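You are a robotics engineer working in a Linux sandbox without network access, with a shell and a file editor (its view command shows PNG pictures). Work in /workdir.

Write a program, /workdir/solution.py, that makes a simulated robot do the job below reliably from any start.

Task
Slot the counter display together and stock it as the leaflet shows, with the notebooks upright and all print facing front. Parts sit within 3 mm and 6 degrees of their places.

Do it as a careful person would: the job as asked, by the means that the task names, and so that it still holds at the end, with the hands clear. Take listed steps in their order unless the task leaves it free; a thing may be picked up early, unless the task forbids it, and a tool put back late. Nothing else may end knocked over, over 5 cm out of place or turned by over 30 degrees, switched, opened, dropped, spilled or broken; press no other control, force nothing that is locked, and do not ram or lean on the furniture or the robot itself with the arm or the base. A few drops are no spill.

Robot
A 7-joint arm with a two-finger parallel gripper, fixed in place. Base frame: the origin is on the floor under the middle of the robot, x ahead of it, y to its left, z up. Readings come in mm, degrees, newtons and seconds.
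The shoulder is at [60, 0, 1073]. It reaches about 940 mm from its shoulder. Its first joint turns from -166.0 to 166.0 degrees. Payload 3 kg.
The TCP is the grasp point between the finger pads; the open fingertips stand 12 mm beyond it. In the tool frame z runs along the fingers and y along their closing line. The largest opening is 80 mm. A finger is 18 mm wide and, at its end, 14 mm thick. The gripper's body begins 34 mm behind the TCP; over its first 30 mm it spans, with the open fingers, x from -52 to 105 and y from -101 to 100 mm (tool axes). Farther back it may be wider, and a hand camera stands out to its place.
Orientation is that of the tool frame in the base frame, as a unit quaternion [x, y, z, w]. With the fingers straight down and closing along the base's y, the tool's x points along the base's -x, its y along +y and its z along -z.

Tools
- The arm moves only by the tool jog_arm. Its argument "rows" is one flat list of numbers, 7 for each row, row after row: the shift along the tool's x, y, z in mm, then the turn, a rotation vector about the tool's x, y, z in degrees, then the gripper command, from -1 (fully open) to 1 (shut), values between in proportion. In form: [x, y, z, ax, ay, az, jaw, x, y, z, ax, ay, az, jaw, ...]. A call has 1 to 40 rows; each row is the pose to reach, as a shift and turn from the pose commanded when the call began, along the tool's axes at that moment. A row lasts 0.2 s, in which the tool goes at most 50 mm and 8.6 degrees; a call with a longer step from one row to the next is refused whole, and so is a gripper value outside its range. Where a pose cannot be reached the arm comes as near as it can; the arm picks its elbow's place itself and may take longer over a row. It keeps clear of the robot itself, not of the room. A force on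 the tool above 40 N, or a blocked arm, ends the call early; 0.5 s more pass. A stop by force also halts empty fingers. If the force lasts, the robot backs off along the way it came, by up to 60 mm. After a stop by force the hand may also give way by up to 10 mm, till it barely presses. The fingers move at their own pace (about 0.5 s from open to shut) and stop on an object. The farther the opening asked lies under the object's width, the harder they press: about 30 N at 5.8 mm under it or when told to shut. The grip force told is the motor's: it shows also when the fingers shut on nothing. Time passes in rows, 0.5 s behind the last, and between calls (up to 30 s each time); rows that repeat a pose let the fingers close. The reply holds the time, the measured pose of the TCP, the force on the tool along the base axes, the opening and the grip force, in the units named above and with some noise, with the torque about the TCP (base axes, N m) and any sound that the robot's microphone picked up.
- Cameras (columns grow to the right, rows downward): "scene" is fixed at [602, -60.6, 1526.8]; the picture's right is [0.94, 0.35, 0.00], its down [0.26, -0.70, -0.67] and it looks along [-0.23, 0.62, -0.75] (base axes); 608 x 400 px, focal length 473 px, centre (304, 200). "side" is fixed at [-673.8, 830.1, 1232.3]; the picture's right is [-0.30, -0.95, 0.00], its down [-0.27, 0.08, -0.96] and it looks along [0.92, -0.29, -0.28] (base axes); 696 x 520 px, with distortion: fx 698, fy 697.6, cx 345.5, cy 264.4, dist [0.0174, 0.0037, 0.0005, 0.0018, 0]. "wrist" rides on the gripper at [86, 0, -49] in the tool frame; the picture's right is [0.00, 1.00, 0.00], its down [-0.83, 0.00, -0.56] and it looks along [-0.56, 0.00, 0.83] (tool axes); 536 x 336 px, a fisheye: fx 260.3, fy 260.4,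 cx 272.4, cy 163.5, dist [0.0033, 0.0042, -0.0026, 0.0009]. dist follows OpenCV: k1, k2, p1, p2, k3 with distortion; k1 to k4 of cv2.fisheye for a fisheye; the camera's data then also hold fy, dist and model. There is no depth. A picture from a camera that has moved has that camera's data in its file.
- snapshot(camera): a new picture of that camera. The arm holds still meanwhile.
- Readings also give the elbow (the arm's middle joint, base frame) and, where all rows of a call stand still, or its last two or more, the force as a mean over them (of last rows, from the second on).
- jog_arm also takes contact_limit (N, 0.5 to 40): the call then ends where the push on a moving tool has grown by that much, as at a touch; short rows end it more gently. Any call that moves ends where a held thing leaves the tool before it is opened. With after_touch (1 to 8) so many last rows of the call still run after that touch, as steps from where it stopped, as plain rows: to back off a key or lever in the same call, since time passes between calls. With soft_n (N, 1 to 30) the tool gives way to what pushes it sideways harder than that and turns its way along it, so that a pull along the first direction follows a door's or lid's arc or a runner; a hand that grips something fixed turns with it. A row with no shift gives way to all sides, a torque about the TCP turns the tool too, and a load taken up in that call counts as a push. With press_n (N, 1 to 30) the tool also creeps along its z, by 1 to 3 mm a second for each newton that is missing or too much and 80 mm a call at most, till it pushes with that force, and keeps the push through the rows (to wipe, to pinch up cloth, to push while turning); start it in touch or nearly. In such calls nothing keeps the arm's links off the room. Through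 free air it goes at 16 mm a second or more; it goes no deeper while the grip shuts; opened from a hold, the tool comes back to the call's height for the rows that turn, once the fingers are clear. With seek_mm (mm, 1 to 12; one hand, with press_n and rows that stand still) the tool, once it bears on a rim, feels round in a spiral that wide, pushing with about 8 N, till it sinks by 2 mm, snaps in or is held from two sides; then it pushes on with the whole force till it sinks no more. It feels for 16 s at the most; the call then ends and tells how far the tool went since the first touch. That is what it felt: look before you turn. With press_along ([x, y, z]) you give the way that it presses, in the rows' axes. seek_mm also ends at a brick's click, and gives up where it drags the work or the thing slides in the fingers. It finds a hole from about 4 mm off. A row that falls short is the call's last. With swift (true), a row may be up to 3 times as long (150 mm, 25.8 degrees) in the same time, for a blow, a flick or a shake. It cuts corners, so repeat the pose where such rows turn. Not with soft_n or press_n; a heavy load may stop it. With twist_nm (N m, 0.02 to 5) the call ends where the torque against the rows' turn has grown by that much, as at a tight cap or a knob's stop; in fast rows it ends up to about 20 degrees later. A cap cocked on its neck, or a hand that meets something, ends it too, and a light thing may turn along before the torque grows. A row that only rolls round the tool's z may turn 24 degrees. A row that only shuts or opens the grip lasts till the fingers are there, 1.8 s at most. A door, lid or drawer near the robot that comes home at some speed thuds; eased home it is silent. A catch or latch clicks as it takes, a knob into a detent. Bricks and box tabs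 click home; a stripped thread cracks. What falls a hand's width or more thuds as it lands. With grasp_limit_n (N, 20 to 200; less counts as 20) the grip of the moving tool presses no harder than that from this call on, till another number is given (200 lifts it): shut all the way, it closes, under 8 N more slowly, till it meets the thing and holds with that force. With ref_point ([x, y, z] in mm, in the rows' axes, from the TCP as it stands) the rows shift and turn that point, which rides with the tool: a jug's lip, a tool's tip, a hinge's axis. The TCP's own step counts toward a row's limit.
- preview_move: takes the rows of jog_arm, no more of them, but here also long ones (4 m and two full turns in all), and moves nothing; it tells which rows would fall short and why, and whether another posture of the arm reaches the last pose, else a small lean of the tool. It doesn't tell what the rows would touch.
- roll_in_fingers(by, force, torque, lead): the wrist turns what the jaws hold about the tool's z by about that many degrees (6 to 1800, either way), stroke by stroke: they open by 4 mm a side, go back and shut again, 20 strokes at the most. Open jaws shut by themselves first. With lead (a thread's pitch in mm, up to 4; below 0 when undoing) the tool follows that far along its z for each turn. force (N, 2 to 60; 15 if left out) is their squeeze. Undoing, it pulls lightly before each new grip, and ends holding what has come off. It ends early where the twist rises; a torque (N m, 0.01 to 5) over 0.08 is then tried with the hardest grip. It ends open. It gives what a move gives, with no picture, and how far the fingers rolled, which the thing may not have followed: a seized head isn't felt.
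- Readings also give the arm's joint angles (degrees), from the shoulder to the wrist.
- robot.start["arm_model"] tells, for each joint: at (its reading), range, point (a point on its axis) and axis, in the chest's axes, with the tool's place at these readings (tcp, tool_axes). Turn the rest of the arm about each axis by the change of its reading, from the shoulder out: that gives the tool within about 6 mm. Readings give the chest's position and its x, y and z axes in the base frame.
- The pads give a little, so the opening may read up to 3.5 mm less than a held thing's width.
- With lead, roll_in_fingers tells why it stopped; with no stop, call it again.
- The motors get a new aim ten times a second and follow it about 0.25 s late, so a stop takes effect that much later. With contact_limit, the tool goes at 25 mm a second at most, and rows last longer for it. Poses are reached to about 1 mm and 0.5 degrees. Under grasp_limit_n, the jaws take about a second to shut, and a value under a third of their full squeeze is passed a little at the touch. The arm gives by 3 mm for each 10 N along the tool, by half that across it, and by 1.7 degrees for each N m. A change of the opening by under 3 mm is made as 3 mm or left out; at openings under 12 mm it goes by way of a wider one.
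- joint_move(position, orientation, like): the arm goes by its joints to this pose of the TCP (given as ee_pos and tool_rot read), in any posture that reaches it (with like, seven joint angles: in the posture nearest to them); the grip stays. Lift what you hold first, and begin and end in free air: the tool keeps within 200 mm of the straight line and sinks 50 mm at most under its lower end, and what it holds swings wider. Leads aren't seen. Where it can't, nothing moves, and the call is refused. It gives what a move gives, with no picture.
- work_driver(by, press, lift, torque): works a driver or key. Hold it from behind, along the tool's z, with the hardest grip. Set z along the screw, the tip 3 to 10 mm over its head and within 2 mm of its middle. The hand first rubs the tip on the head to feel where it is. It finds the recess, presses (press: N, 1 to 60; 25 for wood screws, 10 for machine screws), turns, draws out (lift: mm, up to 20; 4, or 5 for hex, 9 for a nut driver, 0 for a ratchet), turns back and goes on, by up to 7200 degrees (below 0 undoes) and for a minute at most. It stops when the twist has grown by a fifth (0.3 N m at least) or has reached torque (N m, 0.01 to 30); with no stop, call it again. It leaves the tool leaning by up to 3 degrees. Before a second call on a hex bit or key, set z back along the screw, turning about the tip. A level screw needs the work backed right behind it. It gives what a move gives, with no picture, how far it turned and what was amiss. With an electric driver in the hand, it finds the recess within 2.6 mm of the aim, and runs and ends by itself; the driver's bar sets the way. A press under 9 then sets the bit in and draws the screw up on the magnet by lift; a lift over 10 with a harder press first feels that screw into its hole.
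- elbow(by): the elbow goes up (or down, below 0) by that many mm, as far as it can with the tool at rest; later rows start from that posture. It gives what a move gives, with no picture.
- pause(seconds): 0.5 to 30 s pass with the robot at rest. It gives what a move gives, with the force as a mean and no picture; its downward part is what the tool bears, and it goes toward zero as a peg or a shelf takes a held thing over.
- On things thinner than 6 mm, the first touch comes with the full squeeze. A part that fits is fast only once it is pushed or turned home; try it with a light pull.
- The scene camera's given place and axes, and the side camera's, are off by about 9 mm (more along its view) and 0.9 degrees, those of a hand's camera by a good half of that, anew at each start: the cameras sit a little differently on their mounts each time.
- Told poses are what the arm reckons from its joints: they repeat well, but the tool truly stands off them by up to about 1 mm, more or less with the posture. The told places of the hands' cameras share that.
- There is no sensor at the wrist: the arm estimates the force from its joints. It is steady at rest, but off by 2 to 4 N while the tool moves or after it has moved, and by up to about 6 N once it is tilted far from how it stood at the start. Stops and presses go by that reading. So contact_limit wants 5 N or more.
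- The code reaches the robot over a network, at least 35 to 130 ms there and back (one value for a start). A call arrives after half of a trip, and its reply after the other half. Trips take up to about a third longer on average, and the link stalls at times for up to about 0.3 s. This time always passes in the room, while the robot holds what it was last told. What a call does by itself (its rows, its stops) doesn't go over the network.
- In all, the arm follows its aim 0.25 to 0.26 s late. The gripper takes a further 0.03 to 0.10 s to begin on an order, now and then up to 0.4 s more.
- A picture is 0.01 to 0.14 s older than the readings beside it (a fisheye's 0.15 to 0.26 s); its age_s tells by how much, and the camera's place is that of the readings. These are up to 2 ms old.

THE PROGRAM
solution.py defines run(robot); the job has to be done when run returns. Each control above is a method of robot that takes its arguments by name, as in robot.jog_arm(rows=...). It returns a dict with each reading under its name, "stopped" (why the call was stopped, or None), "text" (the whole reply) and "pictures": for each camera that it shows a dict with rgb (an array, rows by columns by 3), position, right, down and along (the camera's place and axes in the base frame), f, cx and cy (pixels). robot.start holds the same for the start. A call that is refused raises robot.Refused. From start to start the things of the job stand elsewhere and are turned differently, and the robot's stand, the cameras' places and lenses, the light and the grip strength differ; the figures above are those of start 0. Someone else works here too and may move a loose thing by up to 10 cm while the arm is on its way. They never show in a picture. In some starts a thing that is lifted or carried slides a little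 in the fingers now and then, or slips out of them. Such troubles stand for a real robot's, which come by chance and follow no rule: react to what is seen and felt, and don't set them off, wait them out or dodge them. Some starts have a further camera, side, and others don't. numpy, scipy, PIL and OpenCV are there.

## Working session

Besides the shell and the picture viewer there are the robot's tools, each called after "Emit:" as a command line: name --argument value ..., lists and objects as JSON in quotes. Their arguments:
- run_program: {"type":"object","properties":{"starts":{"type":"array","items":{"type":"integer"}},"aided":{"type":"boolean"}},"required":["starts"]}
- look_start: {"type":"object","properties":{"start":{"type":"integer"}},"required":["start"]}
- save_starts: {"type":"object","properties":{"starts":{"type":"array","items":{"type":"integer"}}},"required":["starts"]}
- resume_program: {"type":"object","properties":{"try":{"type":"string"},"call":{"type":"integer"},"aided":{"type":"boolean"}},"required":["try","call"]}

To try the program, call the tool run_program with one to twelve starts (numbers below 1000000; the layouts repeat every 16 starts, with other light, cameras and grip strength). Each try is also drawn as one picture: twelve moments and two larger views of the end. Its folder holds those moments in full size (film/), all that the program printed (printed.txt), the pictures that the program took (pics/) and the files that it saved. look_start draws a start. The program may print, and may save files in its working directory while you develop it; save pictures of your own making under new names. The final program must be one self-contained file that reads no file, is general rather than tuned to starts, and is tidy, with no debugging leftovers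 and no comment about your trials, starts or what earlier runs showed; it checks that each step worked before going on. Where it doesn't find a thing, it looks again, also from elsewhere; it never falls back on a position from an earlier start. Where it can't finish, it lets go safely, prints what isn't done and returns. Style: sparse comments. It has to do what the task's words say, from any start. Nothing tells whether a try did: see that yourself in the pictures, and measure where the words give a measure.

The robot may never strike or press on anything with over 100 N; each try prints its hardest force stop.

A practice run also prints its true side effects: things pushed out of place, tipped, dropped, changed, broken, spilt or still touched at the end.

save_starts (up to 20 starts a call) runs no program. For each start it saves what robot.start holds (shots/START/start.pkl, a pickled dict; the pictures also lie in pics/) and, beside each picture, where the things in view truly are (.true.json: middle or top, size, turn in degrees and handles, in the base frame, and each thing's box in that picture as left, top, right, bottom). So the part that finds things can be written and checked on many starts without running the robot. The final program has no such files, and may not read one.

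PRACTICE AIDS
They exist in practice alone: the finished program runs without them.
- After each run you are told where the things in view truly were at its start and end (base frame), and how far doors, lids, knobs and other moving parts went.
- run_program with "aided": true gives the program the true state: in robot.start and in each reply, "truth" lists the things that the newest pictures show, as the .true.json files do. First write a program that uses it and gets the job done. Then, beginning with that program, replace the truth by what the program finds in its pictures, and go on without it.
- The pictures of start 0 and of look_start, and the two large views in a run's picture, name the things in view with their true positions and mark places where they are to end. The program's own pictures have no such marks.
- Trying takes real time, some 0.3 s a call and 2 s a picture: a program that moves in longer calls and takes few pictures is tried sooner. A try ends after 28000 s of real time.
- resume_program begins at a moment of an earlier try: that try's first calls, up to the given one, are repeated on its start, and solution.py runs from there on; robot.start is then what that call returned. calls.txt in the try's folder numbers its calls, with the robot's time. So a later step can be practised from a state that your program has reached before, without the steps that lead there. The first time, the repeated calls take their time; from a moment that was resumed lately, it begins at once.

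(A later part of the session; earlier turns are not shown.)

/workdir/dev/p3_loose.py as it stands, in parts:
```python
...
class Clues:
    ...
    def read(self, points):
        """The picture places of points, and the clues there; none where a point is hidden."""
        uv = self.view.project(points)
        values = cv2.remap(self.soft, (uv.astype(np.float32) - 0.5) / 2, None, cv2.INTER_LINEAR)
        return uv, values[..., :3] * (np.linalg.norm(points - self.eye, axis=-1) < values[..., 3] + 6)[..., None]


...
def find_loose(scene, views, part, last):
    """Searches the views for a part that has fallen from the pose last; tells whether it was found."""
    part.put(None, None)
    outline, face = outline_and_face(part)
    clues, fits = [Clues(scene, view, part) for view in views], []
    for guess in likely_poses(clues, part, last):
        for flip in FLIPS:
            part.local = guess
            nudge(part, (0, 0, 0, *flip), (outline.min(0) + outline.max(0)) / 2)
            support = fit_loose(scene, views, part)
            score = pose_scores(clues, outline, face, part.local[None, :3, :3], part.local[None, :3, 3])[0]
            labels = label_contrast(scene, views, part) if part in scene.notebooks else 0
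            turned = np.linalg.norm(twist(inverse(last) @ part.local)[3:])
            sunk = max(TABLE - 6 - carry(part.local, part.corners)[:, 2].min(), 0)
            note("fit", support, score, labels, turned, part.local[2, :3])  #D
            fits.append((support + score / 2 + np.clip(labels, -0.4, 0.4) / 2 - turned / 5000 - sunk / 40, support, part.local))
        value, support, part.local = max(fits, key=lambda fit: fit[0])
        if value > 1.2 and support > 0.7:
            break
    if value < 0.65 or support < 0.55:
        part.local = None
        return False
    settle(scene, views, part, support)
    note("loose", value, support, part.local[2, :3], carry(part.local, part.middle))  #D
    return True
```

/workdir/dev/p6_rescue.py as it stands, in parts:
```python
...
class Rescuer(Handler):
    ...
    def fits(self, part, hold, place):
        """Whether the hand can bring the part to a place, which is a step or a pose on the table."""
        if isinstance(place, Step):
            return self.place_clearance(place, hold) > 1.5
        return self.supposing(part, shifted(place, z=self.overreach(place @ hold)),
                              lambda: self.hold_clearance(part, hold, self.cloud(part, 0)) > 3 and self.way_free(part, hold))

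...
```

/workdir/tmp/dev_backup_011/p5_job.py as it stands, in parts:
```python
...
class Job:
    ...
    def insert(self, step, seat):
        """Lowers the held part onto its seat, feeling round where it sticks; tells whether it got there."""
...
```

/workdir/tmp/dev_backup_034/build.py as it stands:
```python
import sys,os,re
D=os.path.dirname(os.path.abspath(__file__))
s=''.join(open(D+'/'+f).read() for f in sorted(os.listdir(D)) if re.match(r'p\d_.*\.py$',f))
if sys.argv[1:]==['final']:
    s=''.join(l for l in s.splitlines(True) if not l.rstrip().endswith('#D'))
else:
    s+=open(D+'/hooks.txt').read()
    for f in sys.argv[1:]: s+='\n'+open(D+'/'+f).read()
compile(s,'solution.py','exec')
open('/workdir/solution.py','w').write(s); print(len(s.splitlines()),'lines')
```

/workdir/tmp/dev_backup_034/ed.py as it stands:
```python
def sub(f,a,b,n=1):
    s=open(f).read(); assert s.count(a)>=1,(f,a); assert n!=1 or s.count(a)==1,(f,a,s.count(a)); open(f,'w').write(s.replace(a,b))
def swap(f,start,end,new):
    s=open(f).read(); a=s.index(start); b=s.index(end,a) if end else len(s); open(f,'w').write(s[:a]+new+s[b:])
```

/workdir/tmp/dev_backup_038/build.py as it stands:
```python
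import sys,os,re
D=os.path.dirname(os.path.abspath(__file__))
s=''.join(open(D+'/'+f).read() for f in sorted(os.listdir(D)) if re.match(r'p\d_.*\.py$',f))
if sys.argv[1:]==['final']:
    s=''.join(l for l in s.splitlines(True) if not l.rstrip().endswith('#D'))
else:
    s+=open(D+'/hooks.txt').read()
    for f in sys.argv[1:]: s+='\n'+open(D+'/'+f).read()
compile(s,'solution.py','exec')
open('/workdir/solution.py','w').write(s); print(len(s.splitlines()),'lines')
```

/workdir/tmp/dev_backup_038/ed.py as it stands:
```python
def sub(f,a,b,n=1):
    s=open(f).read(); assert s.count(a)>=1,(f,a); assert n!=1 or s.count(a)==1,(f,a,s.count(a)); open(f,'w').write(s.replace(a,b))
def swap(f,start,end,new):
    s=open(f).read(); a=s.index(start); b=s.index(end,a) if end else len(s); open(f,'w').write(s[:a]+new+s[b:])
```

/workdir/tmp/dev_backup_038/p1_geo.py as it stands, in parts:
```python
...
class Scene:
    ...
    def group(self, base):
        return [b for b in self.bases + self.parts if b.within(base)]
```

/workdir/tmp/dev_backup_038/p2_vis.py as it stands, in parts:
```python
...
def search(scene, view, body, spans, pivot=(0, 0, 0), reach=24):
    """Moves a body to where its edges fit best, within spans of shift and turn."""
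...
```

```bash
cd /workdir/dev; python - <<'E'
import glob,re
rows=[]
for f in sorted(glob.glob('/workdir/runs/03[0-9]*/notes.txt')):
    L=open(f).read().split('\n'); part=''
    for i,l in enumerate(L):
        if l.startswith('====='): part=' '.join(l.split()[1:-1])
        if l.startswith('loose'):
            v,s=map(float,l.split()[1:3])
            nxt=[m for m in L[i+1:i+14] if m.startswith('TRUTH') and part in m]
            off=re.search(part+r' off (\[.*?\])',nxt[0]).group(1) if nxt else ''
            rows.append((v-s,v,s,part,f.split('/')[3],off,' '.join(l.split()[3:])))
rows.sort()
for r in rows[:32]: print('%.2f %.2f %.2f'%r[:3],*r[3:])
print(len(rows))
E
```

```text
0.00 0.73 0.73 black notebook 038_start129  [-0.00 1.00 -0.00] [410.01 360.66 760.51]
0.00 0.89 0.89 black notebook 038_start129  [0.01 0.01 1.00] [420.02 340.33 825.94]
0.02 0.93 0.91 header 035_start118 [-121.30 -459.60 1022.40] [0.00 0.94 -0.35] [648.23 763.35 790.73]
0.03 0.89 0.86 header 035_start115 [368.30 -658.60 963.30] [-0.00 1.00 -0.08] [695.49 724.98 760.04]
0.12 0.87 0.75 low cross board 038_start131  [-0.00 -0.00 1.00] [288.55 636.30 772.42]
0.15 0.82 0.67 low cross board 034_start105  [0.00 0.00 1.00] [61.60 575.80 770.15]
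0.15 0.93 0.78 header 035_start122 [-1.70 0.00 -0.30] [-0.00 -1.00 -0.04] [610.76 820.49 748.01]
0.16 0.87 0.71 side board 034_start111 [-1.90 0.40 -0.30] [-0.00 -0.00 1.00] [456.68 248.18 807.30]
0.17 0.90 0.73 divider 038_start131  [0.00 -0.00 1.00] [699.96 273.20 801.31]
0.18 0.86 0.68 divider 038_start129  [0.00 -0.06 1.00] [575.93 168.79 800.65]
0.18 0.86 0.68 low cross board 038_start124 [-0.30 -2.70 0.20] [-0.00 0.06 1.00] [232.41 639.18 772.01]
0.18 1.08 0.90 side board 035_start121  [0.00 -0.00 1.00] [483.58 265.01 807.85]
0.20 1.08 0.88 side board 038_start125  [0.00 -0.00 1.00] [656.83 178.41 807.11]
0.21 1.13 0.92 green notebook 038_start134  [0.00 0.00 1.00] [604.26 427.36 812.15]
0.23 1.03 0.80 side board 038_start134  [0.00 0.00 1.00] [615.04 270.14 807.20]
0.25 1.16 0.91 black notebook 038_start124  [0.00 -0.00 1.00] [697.21 334.34 811.84]
0.25 1.10 0.85 medium cross board 038_start134  [0.00 0.00 1.00] [209.82 735.11 786.45]
0.28 1.17 0.89 green notebook 038_start125 [-2.50 -0.00 1.20] [-0.00 -0.00 1.00] [573.32 316.59 812.14]
0.28 1.18 0.90 side board 038_start124  [-0.00 -0.00 1.00] [594.58 186.04 807.49]
0.28 1.18 0.90 tall cross board 035_start119  [-0.00 -0.07 1.00] [271.34 609.50 797.79]
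0.28 0.93 0.65 header 035_start112 [-0.30 0.00 -0.80] [-0.00 0.01 1.00] [290.29 732.86 870.85]
0.29 1.22 0.93 black notebook 038_start133  [0.00 0.00 1.00] [598.50 286.25 811.80]
0.30 1.01 0.71 header 034_start105  [-0.00 -0.00 1.00] [189.35 709.63 870.59]
0.36 1.33 0.97 red notebook 038_start125  [0.00 0.00 1.00] [704.83 351.32 811.80]
0.37 1.06 0.69 header 035_start123  [0.00 0.01 1.00] [248.71 751.98 870.65]
0.40 1.11 0.71 header 035_start120  [0.00 0.02 1.00] [137.77 788.11 871.00]
0.41 1.13 0.72 header 035_start120  [-0.18 0.77 0.61] [285.87 635.57 825.32]
0.44 1.29 0.85 green notebook 035_start120  [0.00 -0.14 0.99] [415.65 417.43 812.24]
0.44 1.32 0.88 tall cross board 038_start127  [0.04 -0.01 1.00] [288.38 677.57 795.37]
0.45 1.36 0.91 blue notebook 035_start118  [-0.99 0.13 -0.06] [774.43 279.25 783.02]
0.46 1.17 0.71 header 035_start120 [1.20 -2.60 2.30] [0.05 0.72 0.69] [277.94 640.31 829.29]
0.47 1.38 0.91 low cross board 035_start121 [-0.40 -0.70 -0.00] [0.00 0.00 1.00] [385.73 597.24 764.00]
66
```

```bash
cd /workdir/dev; python - <<'E'
import glob,re
rows=[]
for f in sorted(glob.glob('/workdir/runs/03[0-9]*/notes.txt')):
    L=open(f).read().split('\n'); part=''; fits=[]
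    for i,l in enumerate(L):
        if l.startswith('====='): part=' '.join(l.split()[1:-1])
        if l.startswith('look'): fits=[]
        if l.startswith('fit '): fits.append(list(map(float,l.split()[1:5])))
        if l.startswith('loose'):
            b=max(fits,key=lambda x:x[0]+x[1]/2+max(min(x[2],.4),-.4)/2-x[3]/5000)
            rows.append((b[1],b[0],b[2],part,f.split('/')[3]))
rows.sort()
for r in rows[:12]: print(*r)
E
```

```text
0.01 0.73 0.0 black notebook 038_start129
0.06 0.89 0.0 black notebook 038_start129
0.09 0.91 0.0 header 035_start118
0.1 0.87 0.0 header 035_start115
0.25 0.75 0.0 low cross board 038_start131
0.3 0.67 0.0 low cross board 034_start105
0.32 0.71 0.0 side board 034_start111
0.33 0.73 0.0 divider 038_start131
0.35 0.68 0.0 divider 038_start129
0.36 0.68 0.0 low cross board 038_start124
0.36 0.9 0.0 side board 035_start121
0.37 0.78 0.0 header 035_start122
```

```bash
cd /workdir/dev; cat > /tmp/e5.py <<'E'
import sys; sys.path.insert(0,'/workdir/dev')
from ed import *
sub('p3_loose.py','''            fits.append((support + score / 2 + np.clip(labels, -0.4, 0.4) / 2 - turned / 5000 - sunk / 40, support, part.local))
''','''            doubt = turned / 5000 + sunk / 40 + 0.5 * (score < 0.15)  # a low score: the edges are those of known things
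            fits.append((support + score / 2 + np.clip(labels, -0.4, 0.4) / 2 - doubt, support, part.local))
''')
E
python /tmp/e5.py; python build.py x4.txt
```

```text
2409 lines
```

Emit:
run_program --starts '[128,129,132,135,136,137,138,139,140,141,142,143]' --aided true

```text
start 128: the program ran to its end; ended at 1212 s after 525 calls; force stops 0; side effects: none; picture: runs/039_start128/film.png
truly, at the start (base frame, mm): display plinth middle [444.0, 518.0, 766.0], turned 45.0 degrees; side board middle [485.0, 350.0, 807.0], turned -66.0 degrees; side board middle [533.0, 244.0, 807.0], turned -66.0 degrees; low cross board middle [279.0, 619.0, 772.0], turned -16.0 degrees; medium cross board middle [294.0, 672.0, 785.0], turned -16.0 degrees; tall cross board middle [311.0, 730.0, 798.0], turned -16.0 degrees; divider middle [559.0, 319.0, 800.0], turned -66.0 degrees; display notebook middle [697.0, 318.0, 811.0], turned -66.0 degrees; display notebook middle [591.0, 396.0, 811.0], turned -66.0 degrees; display notebook middle [637.0, 292.0, 811.0], turned -66.0 degrees; display notebook middle [650.0, 422.0, 811.0], turned -66.0 degrees; header sign middle [328.0, 789.0, 870.0], turned -16.0 degrees; book holder middle [591.0, 333.0, 752.0], turned -66.0 degrees
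truly, at the end (base frame, mm): display plinth middle [443.0, 517.0, 766.0], turned 45.0 degrees; side board middle [388.0, 445.0, 807.0], turned 135.0 degrees; side board middle [517.0, 571.0, 807.0], turned 134.0 degrees; low cross board middle [464.0, 496.0, 786.0], turned -135.0 degrees; medium cross board middle [453.0, 508.0, 799.0], turned 45.0 degrees; tall cross board middle [440.0, 520.0, 812.0], turned -135.0 degrees; divider middle [452.0, 508.0, 835.0], turned 135.0 degrees; display notebook middle [427.0, 470.0, 825.0], turned 45.0 degrees; display notebook middle [491.0, 534.0, 825.0], turned 44.0 degrees; display notebook middle [417.0, 479.0, 856.0], turned 44.0 degrees; display notebook middle [481.0, 543.0, 856.0], turned 44.0 degrees; header sign middle [422.0, 538.0, 870.0], turned 44.0 degrees; board holder middle [302.0, 706.0, 760.0], turned -16.0 degrees
header end 525 calls 106 pictures 1212.50 s; real 1506.42 cpu 126.41

start 129: the program ran to its end; ended at 876 s after 386 calls; force stops 0; side effects: none; picture: runs/039_start129/film.png
truly, at the start (base frame, mm): display plinth middle [445.0, 381.0, 766.0], turned 32.0 degrees; side board middle [495.0, 183.0, 807.0], turned -54.0 degrees; side board middle [563.0, 89.0, 807.0], turned -54.0 degrees; low cross board middle [120.0, 580.0, 772.0], turned -56.0 degrees; medium cross board middle [165.0, 611.0, 785.0], turned -56.0 degrees; tall cross board middle [215.0, 645.0, 798.0], turned -56.0 degrees; divider middle [573.0, 168.0, 800.0], turned -54.0 degrees; display notebook middle [708.0, 195.0, 811.0], turned -54.0 degrees; display notebook middle [589.0, 249.0, 811.0], turned -54.0 degrees; display notebook middle [656.0, 157.0, 811.0], turned -54.0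 degrees; display notebook middle [642.0, 287.0, 811.0], turned -54.0 degrees; header sign middle [266.0, 679.0, 870.0], turned -56.0 degrees; board holder middle [194.0, 631.0, 760.0], turned -56.0 degrees
truly, at the end (base frame, mm): display plinth middle [445.0, 380.0, 766.0], turned 32.0 degrees; side board middle [376.0, 321.0, 807.0], turned 122.0 degrees; side board middle [528.0, 418.0, 807.0], turned 122.0 degrees; low cross board middle [461.0, 355.0, 786.0], turned 33.0 degrees; medium cross board middle [452.0, 369.0, 799.0], turned -147.0 degrees; tall cross board middle [443.0, 384.0, 812.0], turned -147.0 degrees; divider middle [452.0, 369.0, 834.0], turned 122.0 degrees; display notebook middle [419.0, 337.0, 825.0], turned 33.0 degrees; display notebook middle [495.0, 386.0, 825.0], turned 32.0 degrees; display notebook middle [410.0, 353.0, 855.0], turned 33.0 degrees; display notebook middle [485.0, 400.0, 855.0], turned 33.0 degrees; header sign middle [429.0, 405.0, 870.0], turned 33.0 degrees; book holder middle [602.0, 189.0, 752.0], turned -54.0 degrees; leaflet middle [625.0, 674.0, 873.0], turned -46.0 degrees
header end 386 calls 80 pictures 875.70 s; real 1157.85 cpu 70.06

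start 132: the program ran to its end; ended at 924 s after 391 calls; force stops 0; side effects: none; picture: runs/039_start132/film.png
truly, at the start (base frame, mm): display plinth middle [352.0, 520.0, 766.0], turned -138.0 degrees; side board middle [506.0, 305.0, 807.0], turned -53.0 degrees; side board middle [576.0, 213.0, 807.0], turned -53.0 degrees; low cross board middle [83.0, 663.0, 772.0], turned -50.0 degrees; medium cross board middle [125.0, 698.0, 785.0], turned -50.0 degrees; tall cross board middle [171.0, 736.0, 798.0], turned -50.0 degrees; divider middle [585.0, 292.0, 800.0], turned -53.0 degrees; display notebook middle [719.0, 322.0, 811.0], turned -53.0 degrees; display notebook middle [599.0, 374.0, 811.0], turned -53.0 degrees; display notebook middle [668.0, 283.0, 811.0], turned -53.0 degrees; display notebook middle [651.0, 413.0, 811.0], turned -53.0 degrees; header sign middle [219.0, 776.0, 870.0], turned -50.0 degrees; book holder middle [613.0, 313.0, 752.0], turned -53.0 degrees
truly, at the end (base frame, mm): display plinth middle [386.0, 481.0, 766.0], turned -138.0 degrees; side board middle [444.0, 551.0, 807.0], turned -48.0 degrees; side board middle [310.0, 431.0, 807.0], turned -48.0 degrees; low cross board middle [366.0, 504.0, 786.0], turned -138.0 degrees; medium cross board middle [377.0, 491.0, 799.0], turned 42.0 degrees; tall cross board middle [389.0, 478.0, 812.0], turned 42.0 degrees; divider middle [377.0, 491.0, 835.0], turned -48.0 degrees; display notebook middle [898.0, 167.0, 811.0], turned -53.0 degrees; display notebook middle [785.0, 250.0, 817.0], turned -53.0 degrees; display notebook middle [846.0, 127.0, 811.0], turned -53.0 degrees; display notebook middle [829.0, 257.0, 811.0], turned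 -53.0 degrees; header sign middle [225.0, 752.0, 870.0], turned -50.0 degrees; book holder middle [791.0, 158.0, 752.0], turned -53.0 degrees; light switch rocker middle [1135.0, 471.0, 1243.0], turned to 7.0 degrees (shut -7.0, open 7.0)
truly, parts that move: light switch rocker turns from -7 (shut) to 7 (open) degrees: 7 at the start, 7 to 7 on the way, 7 at the end
Stopped: the green notebook has fallen where the fingers cannot take it
Not done: green notebook, red notebook, blue notebook, black notebook, header
green notebook end 391 calls 84 pictures 923.60 s; real 1259.11 cpu 161.61

start 135: the program ran to its end; ended at 653 s after 282 calls; force stops 0; side effects: none; picture: runs/039_start135/film.png
truly, at the start (base frame, mm): display plinth middle [448.0, 466.0, 766.0], turned 36.0 degrees; side board middle [541.0, 271.0, 807.0], turned -30.0 degrees; side board middle [642.0, 213.0, 807.0], turned -30.0 degrees; low cross board middle [160.0, 683.0, 772.0], turned -70.0 degrees; medium cross board middle [211.0, 702.0, 785.0], turned -70.0 degrees; tall cross board middle [268.0, 723.0, 798.0], turned -70.0 degrees; divider middle [619.0, 290.0, 800.0], turned -30.0 degrees; display notebook middle [730.0, 370.0, 811.0], turned -30.0 degrees; display notebook middle [599.0, 370.0, 811.0], turned -30.0 degrees; display notebook middle [698.0, 314.0, 811.0], turned -30.0 degrees; display notebook middle [631.0, 427.0, 811.0], turned -30.0 degrees; header sign middle [326.0, 744.0, 870.0], turned -70.0 degrees; board holder middle [244.0, 714.0, 760.0], turned -70.0 degrees
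truly, at the end (base frame, mm): display plinth middle [448.0, 466.0, 766.0], turned 36.0 degrees; side board middle [384.0, 402.0, 807.0], turned 126.0 degrees; side board middle [529.0, 509.0, 807.0], turned 126.0 degrees; low cross board middle [158.0, 685.0, 772.0], turned -70.0 degrees; medium cross board middle [210.0, 701.0, 785.0], turned -70.0 degrees; tall cross board middle [267.0, 722.0, 798.0], turned -70.0 degrees; divider middle [619.0, 290.0, 800.0], turned -30.0 degrees; display notebook middle [730.0, 371.0, 811.0], turned -30.0 degrees; display notebook middle [599.0, 371.0, 811.0], turned -30.0 degrees; display notebook middle [698.0, 315.0, 811.0], turned -30.0 degrees; display notebook middle [631.0, 427.0, 811.0], turned -30.0 degrees; header sign middle [324.0, 743.0, 870.0], turned -70.0 degrees; board holder middle [243.0, 713.0, 760.0], turned -70.0 degrees
Stopped: there is no room to move the low cross board
Not done: low cross board, medium cross board, tall cross board, divider, green notebook, red notebook, blue notebook, black notebook, header
low cross board end 282 calls 65 pictures 653.40 s; real 852.37 cpu 125.75

start 136: the program ran to its end; ended at 1313 s after 519 calls; force stops 1, the hardest at 46 N; side effects: none; picture: runs/039_start136/film.png
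truly, at the start (base frame, mm): display plinth middle [316.0, 533.0, 766.0], turned 51.0 degrees; side board middle [311.0, 296.0, 807.0], turned -45.0 degrees; side board middle [393.0, 214.0, 807.0], turned -45.0 degrees; low cross board middle [68.0, 645.0, 772.0], turned -37.0 degrees; medium cross board middle [101.0, 689.0, 785.0], turned -37.0 degrees; tall cross board middle [137.0, 737.0, 798.0], turned -37.0 degrees; divider middle [391.0, 294.0, 800.0], turned -45.0 degrees; display notebook middle [519.0, 342.0, 811.0], turned -45.0 degrees; display notebook middle [392.0, 376.0, 811.0], turned -45.0 degrees; display notebook middle [473.0, 296.0, 811.0], turned -45.0 degrees; display notebook middle [438.0, 423.0, 811.0], turned -45.0 degrees; header sign middle [174.0, 787.0, 870.0], turned -37.0 degrees; book holder middle [415.0, 319.0, 752.0], turned -45.0 degrees
truly, at the end (base frame, mm): display plinth middle [316.0, 533.0, 766.0], turned 51.0 degrees; side board middle [270.0, 455.0, 807.0], turned 141.0 degrees; side board middle [383.0, 595.0, 807.0], turned 141.0 degrees; low cross board middle [340.0, 514.0, 786.0], turned 51.0 degrees; medium cross board middle [327.0, 525.0, 799.0], turned 51.0 degrees; tall cross board middle [313.0, 535.0, 812.0], turned 51.0 degrees; divider middle [146.0, 561.0, 742.0], turned -103.0 degrees; display notebook middle [572.0, 373.0, 811.0], turned -36.0 degrees; display notebook middle [442.0, 385.0, 811.0], turned -35.0 degrees; display notebook middle [538.0, 322.0, 812.0], turned -34.0 degrees; display notebook middle [479.0, 438.0, 811.0], turned -35.0 degrees; header sign middle [138.0, 813.0, 870.0], turned -36.0 degrees; board holder middle [86.0, 743.0, 760.0], turned -36.0 degrees
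Stopped: the divider does not stand up
Not done: divider, green notebook, red notebook, blue notebook, black notebook, header
divider end 519 calls 116 pictures 1313.10 s; real 1561.34 cpu 298.64

start 137: the program ran to its end; ended at 1158 s after 497 calls; force stops 0; side effects: none; picture: runs/039_start137/film.png
truly, at the start (base frame, mm): display plinth middle [332.0, 398.0, 766.0], turned -148.0 degrees; side board middle [483.0, 264.0, 807.0], turned -75.0 degrees; side board middle [512.0, 152.0, 807.0], turned -75.0 degrees; low cross board middle [55.0, 584.0, 772.0], turned -55.0 degrees; medium cross board middle [100.0, 615.0, 785.0], turned -55.0 degrees; tall cross board middle [150.0, 649.0, 798.0], turned -55.0 degrees; divider middle [551.0, 222.0, 800.0], turned -75.0 degrees; display notebook middle [686.0, 198.0, 811.0], turned -75.0 degrees; display notebook middle [594.0, 292.0, 811.0], turned -75.0 degrees; display notebook middle [623.0, 182.0, 811.0], turned -75.0 degrees; display notebook middle [657.0, 308.0, 811.0], turned -75.0 degrees; header sign middle [200.0, 684.0, 870.0], turned -55.0 degrees; book holder middle [585.0, 230.0, 752.0], turned -75.0 degrees; leaflet middle [516.0, 724.0, 873.0], turned -35.0 degrees
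truly, at the end (base frame, mm): display plinth middle [352.0, 363.0, 766.0], turned -128.0 degrees; side board middle [398.0, 442.0, 807.0], turned -38.0 degrees; side board middle [288.0, 300.0, 807.0], turned -38.0 degrees; low cross board middle [330.0, 381.0, 786.0], turned -128.0 degrees; medium cross board middle [343.0, 371.0, 799.0], turned -128.0 degrees; tall cross board middle [136.0, 372.0, 742.0], turned -45.0 degrees; divider middle [551.0, 222.0, 800.0], turned -75.0 degrees; display notebook middle [686.0, 198.0, 811.0], turned -75.0 degrees; display notebook middle [594.0, 292.0, 811.0], turned -75.0 degrees; display notebook middle [623.0, 182.0, 811.0], turned -75.0 degrees; display notebook middle [657.0, 309.0, 811.0], turned -75.0 degrees; header sign middle [152.0, 672.0, 870.0], turned -56.0 degrees; board holder middle [81.0, 624.0, 760.0], turned -56.0 degrees
Stopped: the tall cross board does not stand up
Not done: tall cross board, divider, green notebook, red notebook, blue notebook, black notebook, header
tall cross board end 497 calls 118 pictures 1157.90 s; real 1280.80 cpu 224.15

start 138: the program ran to its end; ended at 1034 s after 433 calls; force stops 0; side effects: none; picture: runs/039_start138/film.png
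truly, at the start (base frame, mm): display plinth middle [382.0, 419.0, 766.0], turned -154.0 degrees; side board middle [494.0, 173.0, 807.0], turned -32.0 degrees; side board middle [592.0, 112.0, 807.0], turned -32.0 degrees; low cross board middle [148.0, 597.0, 772.0], turned -52.0 degrees; medium cross board middle [192.0, 631.0, 785.0], turned -52.0 degrees; tall cross board middle [239.0, 669.0, 798.0], turned -52.0 degrees; divider middle [572.0, 189.0, 800.0], turned -32.0 degrees; display notebook middle [687.0, 264.0, 811.0], turned -32.0 degrees; display notebook middle [556.0, 270.0, 811.0], turned -32.0 degrees; display notebook middle [653.0, 209.0, 811.0], turned -32.0 degrees; display notebook middle [591.0, 325.0, 811.0], turned -32.0 degrees; header sign middle [287.0, 707.0, 870.0], turned -52.0 degrees; book holder middle [591.0, 219.0, 752.0], turned -32.0 degrees
truly, at the end (base frame, mm): display plinth middle [406.0, 382.0, 766.0], turned -176.0 degrees; side board middle [495.0, 402.0, 807.0], turned -86.0 degrees; side board middle [315.0, 389.0, 807.0], turned -86.0 degrees; low cross board middle [404.0, 412.0, 786.0], turned 4.0 degrees; medium cross board middle [405.0, 396.0, 799.0], turned -176.0 degrees; tall cross board middle [406.0, 379.0, 812.0], turned -176.0 degrees; divider middle [405.0, 396.0, 835.0], turned -86.0 degrees; display notebook middle [449.0, 407.0, 825.0], turned -176.0 degrees; display notebook middle [359.0, 401.0, 825.0], turned -176.0 degrees; display notebook middle [450.0, 390.0, 855.0], turned -176.0 degrees; display notebook middle [359.0, 384.0, 855.0], turned -176.0 degrees; header sign middle [407.0, 354.0, 870.0], turned -176.0 degrees; board holder middle [219.0, 653.0, 760.0], turned -52.0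 degrees
header end 433 calls 85 pictures 1033.50 s; real 1343.25 cpu 105.09

start 139: the program ran to its end; ended at 1310 s after 547 calls; force stops 0; side effects: none; picture: runs/039_start139/film.png
truly, at the start (base frame, mm): display plinth middle [458.0, 564.0, 766.0], turned -127.0 degrees; side board middle [623.0, 298.0, 807.0], turned -63.0 degrees; side board middle [674.0, 195.0, 807.0], turned -63.0 degrees; low cross board middle [158.0, 629.0, 772.0], turned -33.0 degrees; medium cross board middle [188.0, 675.0, 785.0], turned -33.0 degrees; tall cross board middle [221.0, 725.0, 798.0], turned -33.0 degrees; divider middle [698.0, 271.0, 800.0], turned -63.0 degrees; display notebook middle [835.0, 276.0, 811.0], turned -63.0 degrees; display notebook middle [726.0, 349.0, 811.0], turned -63.0 degrees; display notebook middle [777.0, 247.0, 811.0], turned -63.0 degrees; display notebook middle [784.0, 378.0, 811.0], turned -63.0 degrees; header sign middle [255.0, 777.0, 870.0], turned -33.0 degrees
truly, at the end (base frame, mm): display plinth middle [416.0, 501.0, 766.0], turned -127.0 degrees; side board middle [460.0, 581.0, 807.0], turned -37.0 degrees; side board middle [352.0, 437.0, 807.0], turned -37.0 degrees; low cross board middle [393.0, 519.0, 786.0], turned -127.0 degrees; medium cross board middle [406.0, 510.0, 799.0], turned 53.0 degrees; tall cross board middle [420.0, 499.0, 812.0], turned 53.0 degrees; divider middle [406.0, 509.0, 834.0], turned -37.0 degrees; display notebook middle [426.0, 550.0, 825.0], turned -127.0 degrees; display notebook middle [371.0, 477.0, 825.0], turned -127.0 degrees; display notebook middle [439.0, 541.0, 855.0], turned -127.0 degrees; display notebook middle [385.0, 467.0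, 855.0], turned -127.0 degrees; header sign middle [440.0, 483.0, 870.0], turned -127.0 degrees; book holder middle [732.0, 310.0, 752.0], turned -65.0 degrees
header end 547 calls 115 pictures 1310.00 s; real 1592.35 cpu 203.10

start 140: the program ran to its end; ended at 1236 s after 507 calls; force stops 0; side effects: none; picture: runs/039_start140/film.png
truly, at the start (base frame, mm): display plinth middle [557.0, 563.0, 766.0], turned 135.0 degrees; side board middle [595.0, 185.0, 807.0], turned -33.0 degrees; side board middle [692.0, 122.0, 807.0], turned -33.0 degrees; low cross board middle [229.0, 640.0, 772.0], turned -57.0 degrees; medium cross board middle [276.0, 670.0, 785.0], turned -57.0 degrees; tall cross board middle [326.0, 702.0, 798.0], turned -57.0 degrees; divider middle [673.0, 200.0, 800.0], turned -33.0 degrees; display notebook middle [790.0, 273.0, 811.0], turned -33.0 degrees; display notebook middle [659.0, 281.0, 811.0], turned -33.0 degrees; display notebook middle [754.0, 219.0, 811.0], turned -33.0 degrees; display notebook middle [694.0, 335.0, 811.0], turned -33.0 degrees; header sign middle [378.0, 735.0, 870.0], turned -57.0 degrees
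truly, at the end (base frame, mm): display plinth middle [525.0, 455.0, 766.0], turned 136.0 degrees; side board middle [600.0, 402.0, 807.0], turned -133.0 degrees; side board middle [469.0, 526.0, 807.0], turned -133.0 degrees; low cross board middle [546.0, 476.0, 786.0], turned 137.0 degrees; medium cross board middle [535.0, 464.0, 799.0], turned -43.0 degrees; tall cross board middle [523.0, 451.0, 812.0], turned -43.0 degrees; divider middle [535.0, 464.0, 834.0], turned -133.0 degrees; display notebook middle [573.0, 440.0, 825.0], turned 136.0 degrees; display notebook middle [508.0, 501.0, 825.0], turned 136.0 degrees; display notebook middle [561.0, 427.0, 855.0], turned 136.0 degrees; display notebook middle [495.0, 489.0, 855.0], turned 136.0 degrees; header sign middle [504.0, 433.0, 870.0], turned 137.0 degrees; board holder middle [303.0, 688.0, 760.0], turned -58.0 degrees
header end 507 calls 98 pictures 1236.30 s; real 1690.25 cpu 193.25

start 141: the program ran to its end; ended at 1231 s after 502 calls; force stops 0; side effects: none; picture: runs/039_start141/film.png
truly, at the start (base frame, mm): display plinth middle [374.0, 469.0, 766.0], turned 132.0 degrees; side board middle [546.0, 205.0, 807.0], turned -14.0 degrees; side board middle [659.0, 177.0, 807.0], turned -14.0 degrees; low cross board middle [106.0, 691.0, 772.0], turned -55.0 degrees; medium cross board middle [151.0, 722.0, 785.0], turned -55.0 degrees; tall cross board middle [200.0, 756.0, 798.0], turned -55.0 degrees; divider middle [616.0, 245.0, 800.0], turned -14.0 degrees; display notebook middle [701.0, 352.0, 811.0], turned -14.0 degrees; display notebook middle [575.0, 317.0, 811.0], turned -14.0 degrees; display notebook middle [685.0, 289.0, 811.0], turned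 -14.0 degrees; display notebook middle [590.0, 380.0, 811.0], turned -14.0 degrees; header sign middle [251.0, 791.0, 870.0], turned -55.0 degrees; book holder middle [624.0, 279.0, 752.0], turned -14.0 degrees
truly, at the end (base frame, mm): display plinth middle [374.0, 468.0, 766.0], turned 132.0 degrees; side board middle [444.0, 410.0, 807.0], turned -138.0 degrees; side board middle [324.0, 544.0, 807.0], turned -138.0 degrees; low cross board middle [397.0, 488.0, 786.0], turned 132.0 degrees; medium cross board middle [384.0, 477.0, 799.0], turned 132.0 degrees; tall cross board middle [371.0, 466.0, 812.0], turned 132.0 degrees; divider middle [384.0, 477.0, 834.0], turned -139.0 degrees; display notebook middle [420.0, 449.0, 825.0], turned 131.0 degrees; display notebook middle [361.0, 513.0, 825.0], turned 132.0 degrees; display notebook middle [408.0, 437.0, 855.0], turned 131.0 degrees; display notebook middle [349.0, 503.0, 855.0], turned 132.0 degrees; header sign middle [355.0, 452.0, 870.0], turned 132.0 degrees; board holder middle [180.0, 741.0, 760.0], turned -56.0 degrees
header end 502 calls 107 pictures 1230.60 s; real 1629.41 cpu 207.67

start 142: the program ran to its end; ended at 1259 s after 542 calls; force stops 0; side effects: none; picture: runs/039_start142/film.png
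truly, at the start (base frame, mm): display plinth middle [322.0, 447.0, 766.0], turned -139.0 degrees; side board middle [404.0, 233.0, 807.0], turned -34.0 degrees; side board middle [500.0, 168.0, 807.0], turned -34.0 degrees; low cross board middle [124.0, 641.0, 772.0], turned -50.0 degrees; medium cross board middle [166.0, 676.0, 785.0], turned -50.0 degrees; tall cross board middle [212.0, 715.0, 798.0], turned -50.0 degrees; divider middle [482.0, 246.0, 800.0], turned -34.0 degrees; display notebook middle [600.0, 318.0, 811.0], turned -34.0 degrees; display notebook middle [469.0, 328.0, 811.0], turned -34.0 degrees; display notebook middle [563.0, 264.0, 811.0], turned -34.0 degrees; display notebook middle [505.0, 382.0, 811.0], turned -34.0 degrees; header sign middle [259.0, 755.0, 870.0], turned -50.0 degrees; board holder middle [192.0, 699.0, 760.0], turned -50.0 degrees
truly, at the end (base frame, mm): display plinth middle [344.0, 421.0, 766.0], turned -153.0 degrees; side board middle [418.0, 474.0, 807.0], turned -63.0 degrees; side board middle [257.0, 392.0, 807.0], turned -63.0 degrees; low cross board middle [330.0, 449.0, 786.0], turned -153.0 degrees; medium cross board middle [337.0, 433.0, 799.0], turned 27.0 degrees; tall cross board middle [345.0, 418.0, 812.0], turned -153.0 degrees; divider middle [337.0, 434.0, 834.0], turned -63.0 degrees; display notebook middle [374.0, 461.0, 825.0], turned -153.0 degrees; display notebook middle [294.0, 420.0, 825.0], turned -153.0 degrees; display notebook middle [381.0, 446.0, 855.0], turned -153.0 degrees; display notebook middle [301.0, 405.0, 855.0], turned -153.0 degrees; header sign middle [355.0, 399.0, 870.0], turned -153.0 degrees; board holder middle [193.0, 699.0, 760.0], turned -50.0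 degrees
header end 542 calls 119 pictures 1258.50 s; real 1541.36 cpu 129.96

start 143: the program ran to its end; ended at 686 s after 310 calls; force stops 0; side effects: none; picture: runs/039_start143/film.png
truly, at the start (base frame, mm): display plinth middle [347.0, 524.0, 766.0], turned -139.0 degrees; side board middle [395.0, 345.0, 807.0], turned -57.0 degrees; side board middle [459.0, 247.0, 807.0], turned -57.0 degrees; low cross board middle [73.0, 724.0, 772.0], turned -42.0 degrees; medium cross board middle [110.0, 765.0, 785.0], turned -42.0 degrees; tall cross board middle [150.0, 810.0, 798.0], turned -42.0 degrees; divider middle [473.0, 326.0, 800.0], turned -57.0 degrees; display notebook middle [609.0, 347.0, 811.0], turned -57.0 degrees; display notebook middle [492.0, 407.0, 811.0], turned -57.0 degrees; display notebook middle [554.0, 311.0, 811.0], turned -57.0 degrees; display notebook middle [546.0, 442.0, 811.0], turned -57.0 degrees; header sign middle [191.0, 855.0, 870.0], turned -42.0 degrees; book holder middle [502.0, 345.0, 752.0], turned -57.0 degrees
truly, at the end (base frame, mm): display plinth middle [347.0, 525.0, 766.0], turned -139.0 degrees; side board middle [406.0, 594.0, 807.0], turned -49.0 degrees; side board middle [270.0, 476.0, 807.0], turned -49.0 degrees; low cross board middle [326.0, 548.0, 786.0], turned -139.0 degrees; medium cross board middle [338.0, 535.0, 799.0], turned -139.0 degrees; tall cross board middle [349.0, 522.0, 812.0], turned -139.0 degrees; divider middle [337.0, 535.0, 834.0], turned -49.0 degrees; display notebook middle [367.0, 570.0, 825.0], turned -139.0 degrees; display notebook middle [298.0, 512.0, 825.0], turned -140.0 degrees; display notebook middle [478.0, 575.0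, 760.0], turned -166.0 degrees; display notebook middle [547.0, 443.0, 811.0], turned -57.0 degrees; header sign middle [192.0, 856.0, 870.0], turned -42.0 degrees; board holder middle [134.0, 791.0, 760.0], turned -42.0 degrees
Stopped: the blue notebook has fallen where the fingers cannot take it
Not done: blue notebook, black notebook, header
blue notebook end 310 calls 68 pictures 686.20 s; real 1402.45 cpu 382.23
```

```bash
cd /workdir/dev; F='^choose\|^fit\|^track\|^look\|^travel\|^way\|^elbow\|^slid \|^find\|^insert\|^toe\|^hover\|^part\|^seated\|^stop stopped in row [0-9]*: the force'; for s in 135 136; do echo "#### $s"; grep -v "$F" ../runs/039_start$s/notes.txt | tac | awk '{print} /X drop/{n++} n>=1{exit}' | tac | cut -c1-190 | head -62; done; grep -c "X drop" ../runs/039_start*/notes.txt | tr '\n' ' '
```

```text
#### 135
X drop low cross board [233.60 625.30 1075.10] shot 53
trouble the low cross board has slipped out of the fingers
===== low cross board 517.20
TRUTH 53 header off [1.40 -3.10 0.00] tilt 1
loose 0.74 0.58 [0.00 -0.00 1.00] [184.98 676.23 772.32]
plan regrasp [0.00 -0.00 1.00] [184.98 676.23 772.32] [-101.46 0.00 40.80 0.00 165.00 0.00]
TRUTH 57 side board off [-2.40 0.90 -0.00] tilt 0
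close 0.80
taken [0.25 0.60 1.63 0.29 -0.37 0.21] 21.90 [60.90 33.60 13.60 124.30 7.20 10.30 -41.30]
TRUTH 60 board holder off [2.50 -1.60 -0.00] tilt 0; medium cross board off [2.60 -1.90 -0.10] tilt 0; tall cross board off [2.20 -1.20 -0.20] tilt 0
slide 0.12 3.80
expected 0.66 [0.30 3.60 0.46 3.09 0.10 0.01]
loose 0.77 0.65 [-0.00 0.05 1.00] [157.71 685.41 772.52]
plan ready board holder [-0.00 0.05 1.00]
trouble there is no room to move the low cross board
===== low cross board 622.10
trouble there is no room to move the low cross board
===== low cross board 622.10
trouble there is no room to move the low cross board
===== low cross board 622.10
trouble there is no room to move the low cross board
===== low cross board 622.10
trouble there is no room to move the low cross board
===== low cross board 622.10
trouble there is no room to move the low cross board
===== low cross board 622.10
trouble there is no room to move the low cross board
===== low cross board 622.10
trouble there is no room to move the low cross board
===== low cross board 622.10
trouble there is no room to move the low cross board
end 282 calls 65 pictures 653.40 s; real 852.37 cpu 125.75
#### 136
X drop divider [397.10 284.70 1022.40] shot 38
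trouble the divider has slipped out of the fingers
===== divider 464.80
loose 1.34 0.89 [-0.00 -0.52 0.85] [420.47 298.87 807.79]
TRUTH 42 plinth off [-1.20 -0.50 -0.00] tilt 0; side board off [-0.30 1.20 0.00] tilt 0; side board off [-1.30 1.30 -0.00] tilt 0
edge [-0.00 1.20 0.00 0.00 0.00 -0.05] 342.17 135.05
plan slide [-0.00 -0.52 0.85] [420.47 298.87 807.79] [3.57 -16.99 49.31 -100.84 100.84 41.77]
close 0.96
TRUTH 47 book holder off [12.40 12.00 -0.00] tilt 0; green notebook off [12.10 9.00 -0.50] tilt 0; blue notebook off [12.20 13.10 -0.50] tilt 0; black notebook off [9.40 8.80 -0.50] tilt 0; 
expected 0.20 [4.73 3.59 -8.94 2.58 -3.60 1.96]
loose 1.30 0.90 [0.00 -0.45 0.90] [435.02 295.54 809.82]
plan slide [0.00 -0.45 0.90] [435.02 295.54 809.82] [3.57 -16.99 49.31 -100.84 100.84 41.77]
TRUTH 51 book holder off [0.20 0.50 -0.00] tilt 0; green notebook off [0.30 0.40 -0.50] tilt 0; blue notebook off [-0.80 -0.20 -0.50] tilt 0; black notebook off [1.00 -0.60 -0.50] tilt 0; re
close 0.94
TRUTH 53 book holder off [3.40 8.90 -0.00] tilt 0; green notebook off [2.70 8.10 -0.50] tilt 0; blue notebook off [1.70 8.90 -0.60] tilt 0; black notebook off [2.80 7.80 -0.60] tilt 0; red n
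expected 0.27 [1.49 2.32 10.77 1.77 -8.97 -0.05]
loose 1.19 0.83 [0.00 -0.39 0.92] [441.63 297.78 810.44]
plan slide [0.00 -0.39 0.92] [441.63 297.78 810.44] [3.57 -16.99 49.31 -100.84 100.84 41.77]
TRUTH 57 book holder off [0.60 0.30 -0.00] tilt 0; green notebook off [0.30 -0.30 -0.50] tilt 0; blue notebook off [-0.60 -0.50 -0.50] tilt 0; black notebook off [0.10 0.90 -0.50] tilt 0; re
close 0.96
TRUTH 59 book holder off [3.10 7.90 -0.00] tilt 0; green notebook off [2.70 5.90 -0.60] tilt 0; blue notebook off [1.90 8.60 -0.60] tilt 0; black notebook off [1.20 7.30 -0.60] tilt 0; red n
expected 0.21 [-8.71 0.13 -3.07 1.70 6.60 2.43]
loose 1.33 0.88 [-0.12 -0.52 0.85] [460.13 301.85 810.88]
plan slide [-0.12 -0.52 0.85] [460.13 301.85 810.88] [3.57 -16.86 44.04 -87.26 87.26 55.59]
TRUTH 63 book holder off [0.00 -0.00 -0.00] tilt 0; side board off [-0.70 -2.20 -0.00] tilt 0; green notebook off [-0.10 -0.40 -0.50] tilt 0; blue notebook off [-0.50 -0.90 -0.50] tilt 0; bl
close 0.93
TRUTH 65 book holder off [7.00 8.70 -0.00] tilt 0; green notebook off [6.10 6.20 -0.50] tilt 0; blue notebook off [5.40 13.60 0.40] tilt 3; black notebook off [3.60 5.90 -0.60] tilt 0; red n
expected 0.16 [-7.22 4.86 -3.20 6.28 6.95 8.77]
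loose 1.39 0.90 [-0.22 -0.56 0.80] [482.52 301.36 811.87]
plan slide [-0.22 -0.56 0.80] [482.52 301.36 811.87] [3.57 -16.86 44.04 -87.26 87.26 55.59]
TRUTH 69 book holder off [0.10 0.00 -0.00] tilt 0; green notebook off [0.20 0.30 -0.50] tilt 0; blue notebook off [-0.20 -1.00 0.50] tilt 3; black notebook off [1.00 0.10 -0.50] tilt 0; red 
close 0.95
TRUTH 71 book holder off [4.40 5.90 -0.00] tilt 0; green notebook off [3.50 4.20 -0.50] tilt 0; blue notebook off [3.60 7.10 0.80] tilt 3; black notebook off [2.90 4.10 -0.60] tilt 0; red no
expected 0.34 [6.82 -1.55 10.13 0.11 -5.35 -0.32]
loose 1.42 0.93 [-0.27 -0.57 0.78] [494.05 302.28 812.18]
plan slide [-0.27 -0.57 0.78] [494.05 302.28 812.18] [3.57 -16.86 44.04 -87.26 87.26 55.59]
TRUTH 75 book holder off [0.20 0.30 -0.00] tilt 0; green notebook off [-0.20 -0.20 -0.50] tilt 0; blue notebook off [0.80 -0.50 0.50] tilt 3; black notebook off [0.60 -0.20 -0.50] tilt 0; re
close 0.95
TRUTH 77 book holder off [5.20 5.30 -0.00] tilt 0; green notebook off [3.90 4.20 -0.50] tilt 0; blue notebook off [4.70 6.10 0.80] tilt 3; black notebook off [4.00 3.60 -0.60] tilt 0; red no
expected 0.35 [6.52 -2.52 6.00 -7.22 -2.88 -0.73]
loose 1.39 0.90 [-0.33 -0.57 0.75] [505.73 302.02 812.81]
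plan slide [-0.33 -0.57 0.75] [505.73 302.02 812.81] [3.57 -16.86 44.04 -87.26 87.26 55.59]
TRUTH 81 book holder off [0.80 -0.30 -0.00] tilt 0; side board off [1.40 -0.70 0.00] tilt 0; green notebook off [0.00 0.10 -0.50] tilt 0; blue notebook off [0.10 -0.40 0.50] tilt 3; black no
close 0.94
TRUTH 83 book holder off [2.90 3.60 -0.00] tilt 0; green notebook off [1.90 2.60 -0.50] tilt 0; blue notebook off [1.60 4.40 0.70] tilt 3; black notebook off [1.60 2.30 -0.50] tilt 0; red no
expected 0.24 [3.03 -4.45 1.04 -2.15 -9.07 -7.86]
loose 1.37 0.89 [-0.18 -0.73 0.66] [526.82 300.85 805.14]
plan regrasp [-0.18 -0.73 0.66] [526.82 300.85 805.14] [20.62 0.00 88.12 178.46 -0.00 -23.49]
TRUTH 87 plinth off [1.70 -0.30 -0.00] tilt 0; book holder off [0.90 0.70 -0.00] tilt 0; green notebook off [-0.50 0.40 -0.50] tilt 0; blue notebook off [-0.20 0.20 0.50] tilt 3; red noteboo
TRUTH 88 side board off [-0.70 0.80 -0.00] tilt 0
close 0.77
taken [-0.16 0.29 0.40 -0.01 0.06 -0.00] 30.30 [6.30 49.90 15.60 86.10 21.40 87.90 -82.50]
down [0.57 -0.65 0.70 -0.43 -0.09 -0.09] [-0.90 -2.30 2.40]
expected 0.23 [0.91 -3.83 10.61 1.72 -6.75 4.10]
loose 1.75 0.86 [0.00 1.00 -0.00] [661.35 185.78 742.00]
plan regrasp [0.00 1.00 -0.00] [661.35 185.78 742.00] [0.00 10.80 34.00 69.28 69.28 -69.28]
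TRUTH 94 black notebook off [0.10 -0.80 -0.50] tilt 0
close 0.90
taken [0.64 0.47 -0.50 0.39 -0.02 -0.08] 29.90 [25.00 43.00 -6.00 106.60 8.50 30.90 81.40]
TRUTH 96 divider off [-0.50 -3.20 -0.40] tilt 96
down [-0.21 1.48 0.15 -0.34 -0.09 -0.23] [0.20 -1.30 1.10]
expected 0.86 [-0.65 1.40 0.04 -0.46 -0.18 0.32]
../runs/039_start128/notes.txt:3 ../runs/039_start129/notes.txt:2 ../runs/039_start132/notes.txt:3 ../runs/039_start135/notes.txt:2 ../runs/039_start136/notes.txt:1 ../runs/039_start137/notes.txt:2 ../runs/039_start138/notes.txt:2 ../runs/039_start139/notes.txt:2 ../runs/039_start140/notes.txt:2 ../runs/039_start141/notes.txt:2 ../runs/039_start142/notes.txt:2 ../runs/039_start143/notes.txt:2 
```

```bash
cd /workdir/dev; F='^choose\|^fit\|^track\|^look\|^travel\|^way\|^elbow\|^slid \|^find\|^insert\|^toe\|^hover\|^part\|^seated\|^TRUTH\|^close\|^stop stopped in row [0-9]*: the force'; grep -v "$F" ../runs/039_start136/notes.txt | tail -14 | cut -c1-150; for s in 137 132 143; do echo "#### $s"; grep -v "$F" ../runs/039_start$s/notes.txt | tac | awk '{print} /X drop/{n++} n>=1{exit}' | tac | cut -c1-150 | head -52; done; grep -n "choose low" ../runs/039_start135/notes.txt | awk '{print $5,$6}' | uniq -c | head
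```

```text
taken [0.64 0.47 -0.50 0.39 -0.02 -0.08] 29.90 [25.00 43.00 -6.00 106.60 8.50 30.90 81.40]
down [-0.21 1.48 0.15 -0.34 -0.09 -0.23] [0.20 -1.30 1.10]
expected 0.86 [-0.65 1.40 0.04 -0.46 -0.18 0.32]
plan scoop [0.00 1.00 -0.00] [76.77 504.00 742.00] 
scoop [59.00 23.70 27.10 139.90 -92.50 25.10 35.70] [128.10 186.00 1333.00] [62.49 188.54 1340.16] 469.06
taken [0.19 0.07 -0.03 0.03 -0.13 -0.08] 29.90 [56.50 22.10 26.00 136.20 -83.30 23.30 23.00]
down [-0.15 -0.50 -4.77 -0.18 -0.00 -0.28] [-1.60 -1.40 0.50]
expected 0.23 [-5.10 2.82 2.06 0.13 0.73 -3.80]
loose 1.72 0.87 [-0.18 0.98 0.01] [129.17 571.83 748.21]
plan slide [-0.18 0.98 0.01] [129.17 571.83 748.21] [3.57 14.20 47.05 90.00 0.00 0.00]
expected 0.37 [7.12 1.11 23.78 0.09 -12.83 -0.07]
loose 1.73 0.85 [-0.18 0.98 0.00] [131.08 570.89 748.61]
plan slide [-0.18 0.98 0.00] [131.08 570.89 748.61] [3.57 14.20 47.05 90.00 0.00 0.00]
end 519 calls 116 pictures 1313.10 s; real 1561.34 cpu 298.64
#### 137
X drop tall cross board [364.40 411.10 995.20] shot 39
trouble the tall cross board has slipped out of the fingers
===== tall cross board 422.10
loose 1.65 0.83 [0.00 -0.97 0.23] [315.23 482.65 753.17]
edge [0.00 0.73 0.00 0.00 0.00 -0.07] 292.05 134.93
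plan drag [0.00 -0.97 0.23] [315.26 482.55 753.12] [80.13 623.72 740.00 0.00 -0.00 -55.55]
drag board holder [-43.67 54.71] [0.00 -90.00 23.00 180.00 -0.00 0.00] 10.00
drag None [-0.10 -1.20 -3.00] 21.00
expected 0.88 [-0.22 -0.49 0.05 0.07 0.01 0.02]
plan slide [0.00 -0.97 0.24] [315.35 482.75 753.66] [22.00 -16.86 50.00 25.15 -113.44 -113.44]
expected 0.90 [1.49 -2.05 -1.82 -12.81 -8.07 0.89]
plan slide [0.00 -1.00 0.00] [295.30 543.50 742.00] [0.00 -14.20 50.00 0.00 127.28 127.28]
expected 0.11 [29.53 3.98 3.32 3.84 -16.97 0.99]
loose 1.46 0.88 [-0.00 -1.00 0.00] [115.77 378.69 742.00]
plan slide [-0.00 -1.00 0.00] [115.77 378.69 742.00] [0.00 -14.20 50.00 -69.28 -69.28 -69.28]
expected 0.93 [3.04 -0.35 2.63 0.59 -5.13 0.18]
plan slide [-0.00 -1.00 0.00] [135.67 368.43 742.00] [0.00 -14.20 50.00 -69.28 -69.28 -69.28]
expected 0.92 [0.99 -0.09 1.16 0.71 -1.14 0.28]
plan slide [-0.00 -1.00 0.00] [136.50 369.43 742.00] [0.00 -14.20 50.00 -69.28 -69.28 -69.28]
expected 0.92 [-0.41 -0.08 0.56 0.73 0.01 0.09]
plan slide [-0.00 -1.00 0.00] [136.78 369.50 742.00] [0.00 -14.20 50.00 -69.28 -69.28 -69.28]
expected 0.91 [-0.35 -0.22 0.40 0.79 0.01 0.14]
plan slide [-0.00 -1.00 0.00] [137.01 369.78 742.00] [0.00 -14.20 50.00 -69.28 -69.28 -69.28]
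expected 0.92 [1.29 -0.63 0.98 0.71 -0.26 0.29]
plan slide [-0.00 -1.00 0.00] [136.12 370.35 742.00] [0.00 -14.20 50.00 -69.28 -69.28 -69.28]
expected 0.90 [0.30 -0.72 0.20 0.66 -0.21 0.35]
plan slide [-0.00 -1.00 0.00] [135.79 370.81 742.00] [0.00 -14.20 50.00 -69.28 -69.28 -69.28]
expected 0.93 [0.09 -0.02 0.98 0.83 -0.24 0.28]
plan slide [-0.00 -1.00 0.00] [135.95 370.51 742.00] [0.00 -14.20 50.00 -69.28 -69.28 -69.28]
expected 0.92 [-0.08 -0.31 0.31 0.72 -0.27 0.25]
plan slide [-0.00 -1.00 0.00] [136.16 370.50 742.00] [0.00 -14.20 50.00 -69.28 -69.28 -69.28]
end 497 calls 118 pictures 1157.90 s; real 1280.80 cpu 224.15
#### 132
X drop green notebook [554.80 398.10 1046.00] shot 57
trouble the green notebook has slipped out of the fingers
===== green notebook 635.70
loose 1.32 0.60 [-0.00 -0.51 0.86] [612.88 407.73 815.19]
edge [0.00 -0.60 0.00 0.00 0.00 -0.09] 391.95 135.21
plan drag [-0.00 -0.51 0.86] [612.88 407.73 815.19] [738.13 281.78 740.00 0.00 -0.00 -52.85]
drag book holder [125.43 -34.18] [-70.00 -90.00 23.00 180.00 -0.00 0.00] 10.00
drag None [-2.50 0.20 -0.40] 20.80
expected 0.06 [3.39 3.11 -0.67 1.47 0.84 -1.05]
loose 1.30 0.61 [0.02 -0.47 0.88] [738.67 371.97 815.02]
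plan drag [0.00 -0.48 0.88] [738.03 371.26 815.97] [788.46 160.95 740.00 0.00 0.00 -52.72]
drag book holder [49.74 -120.11] [-70.00 -90.00 23.00 180.00 -0.00 0.00] 10.00
drag None [-1.50 2.60 -3.10] 20.80
expected 0.00 [-1.47 1.80 -3.23 2.93 -1.14 2.97]
loose 1.35 0.83 [0.01 -0.42 0.91] [785.88 249.97 816.61]
end 391 calls 84 pictures 923.60 s; real 1259.11 cpu 161.61
#### 143
X drop blue notebook [446.10 499.90 1020.20] shot 57
trouble the blue notebook has slipped out of the fingers
===== blue notebook 614.80
loose 1.71 0.84 [0.40 0.92 -0.01] [476.77 574.39 760.64]
edge [0.00 0.00 0.00 0.00 0.00 -0.25] 343.70 135.05
end 310 calls 68 pictures 686.20 s; real 1402.45 cpu 382.23
      1 2.50 1
   1558 -99 1
```

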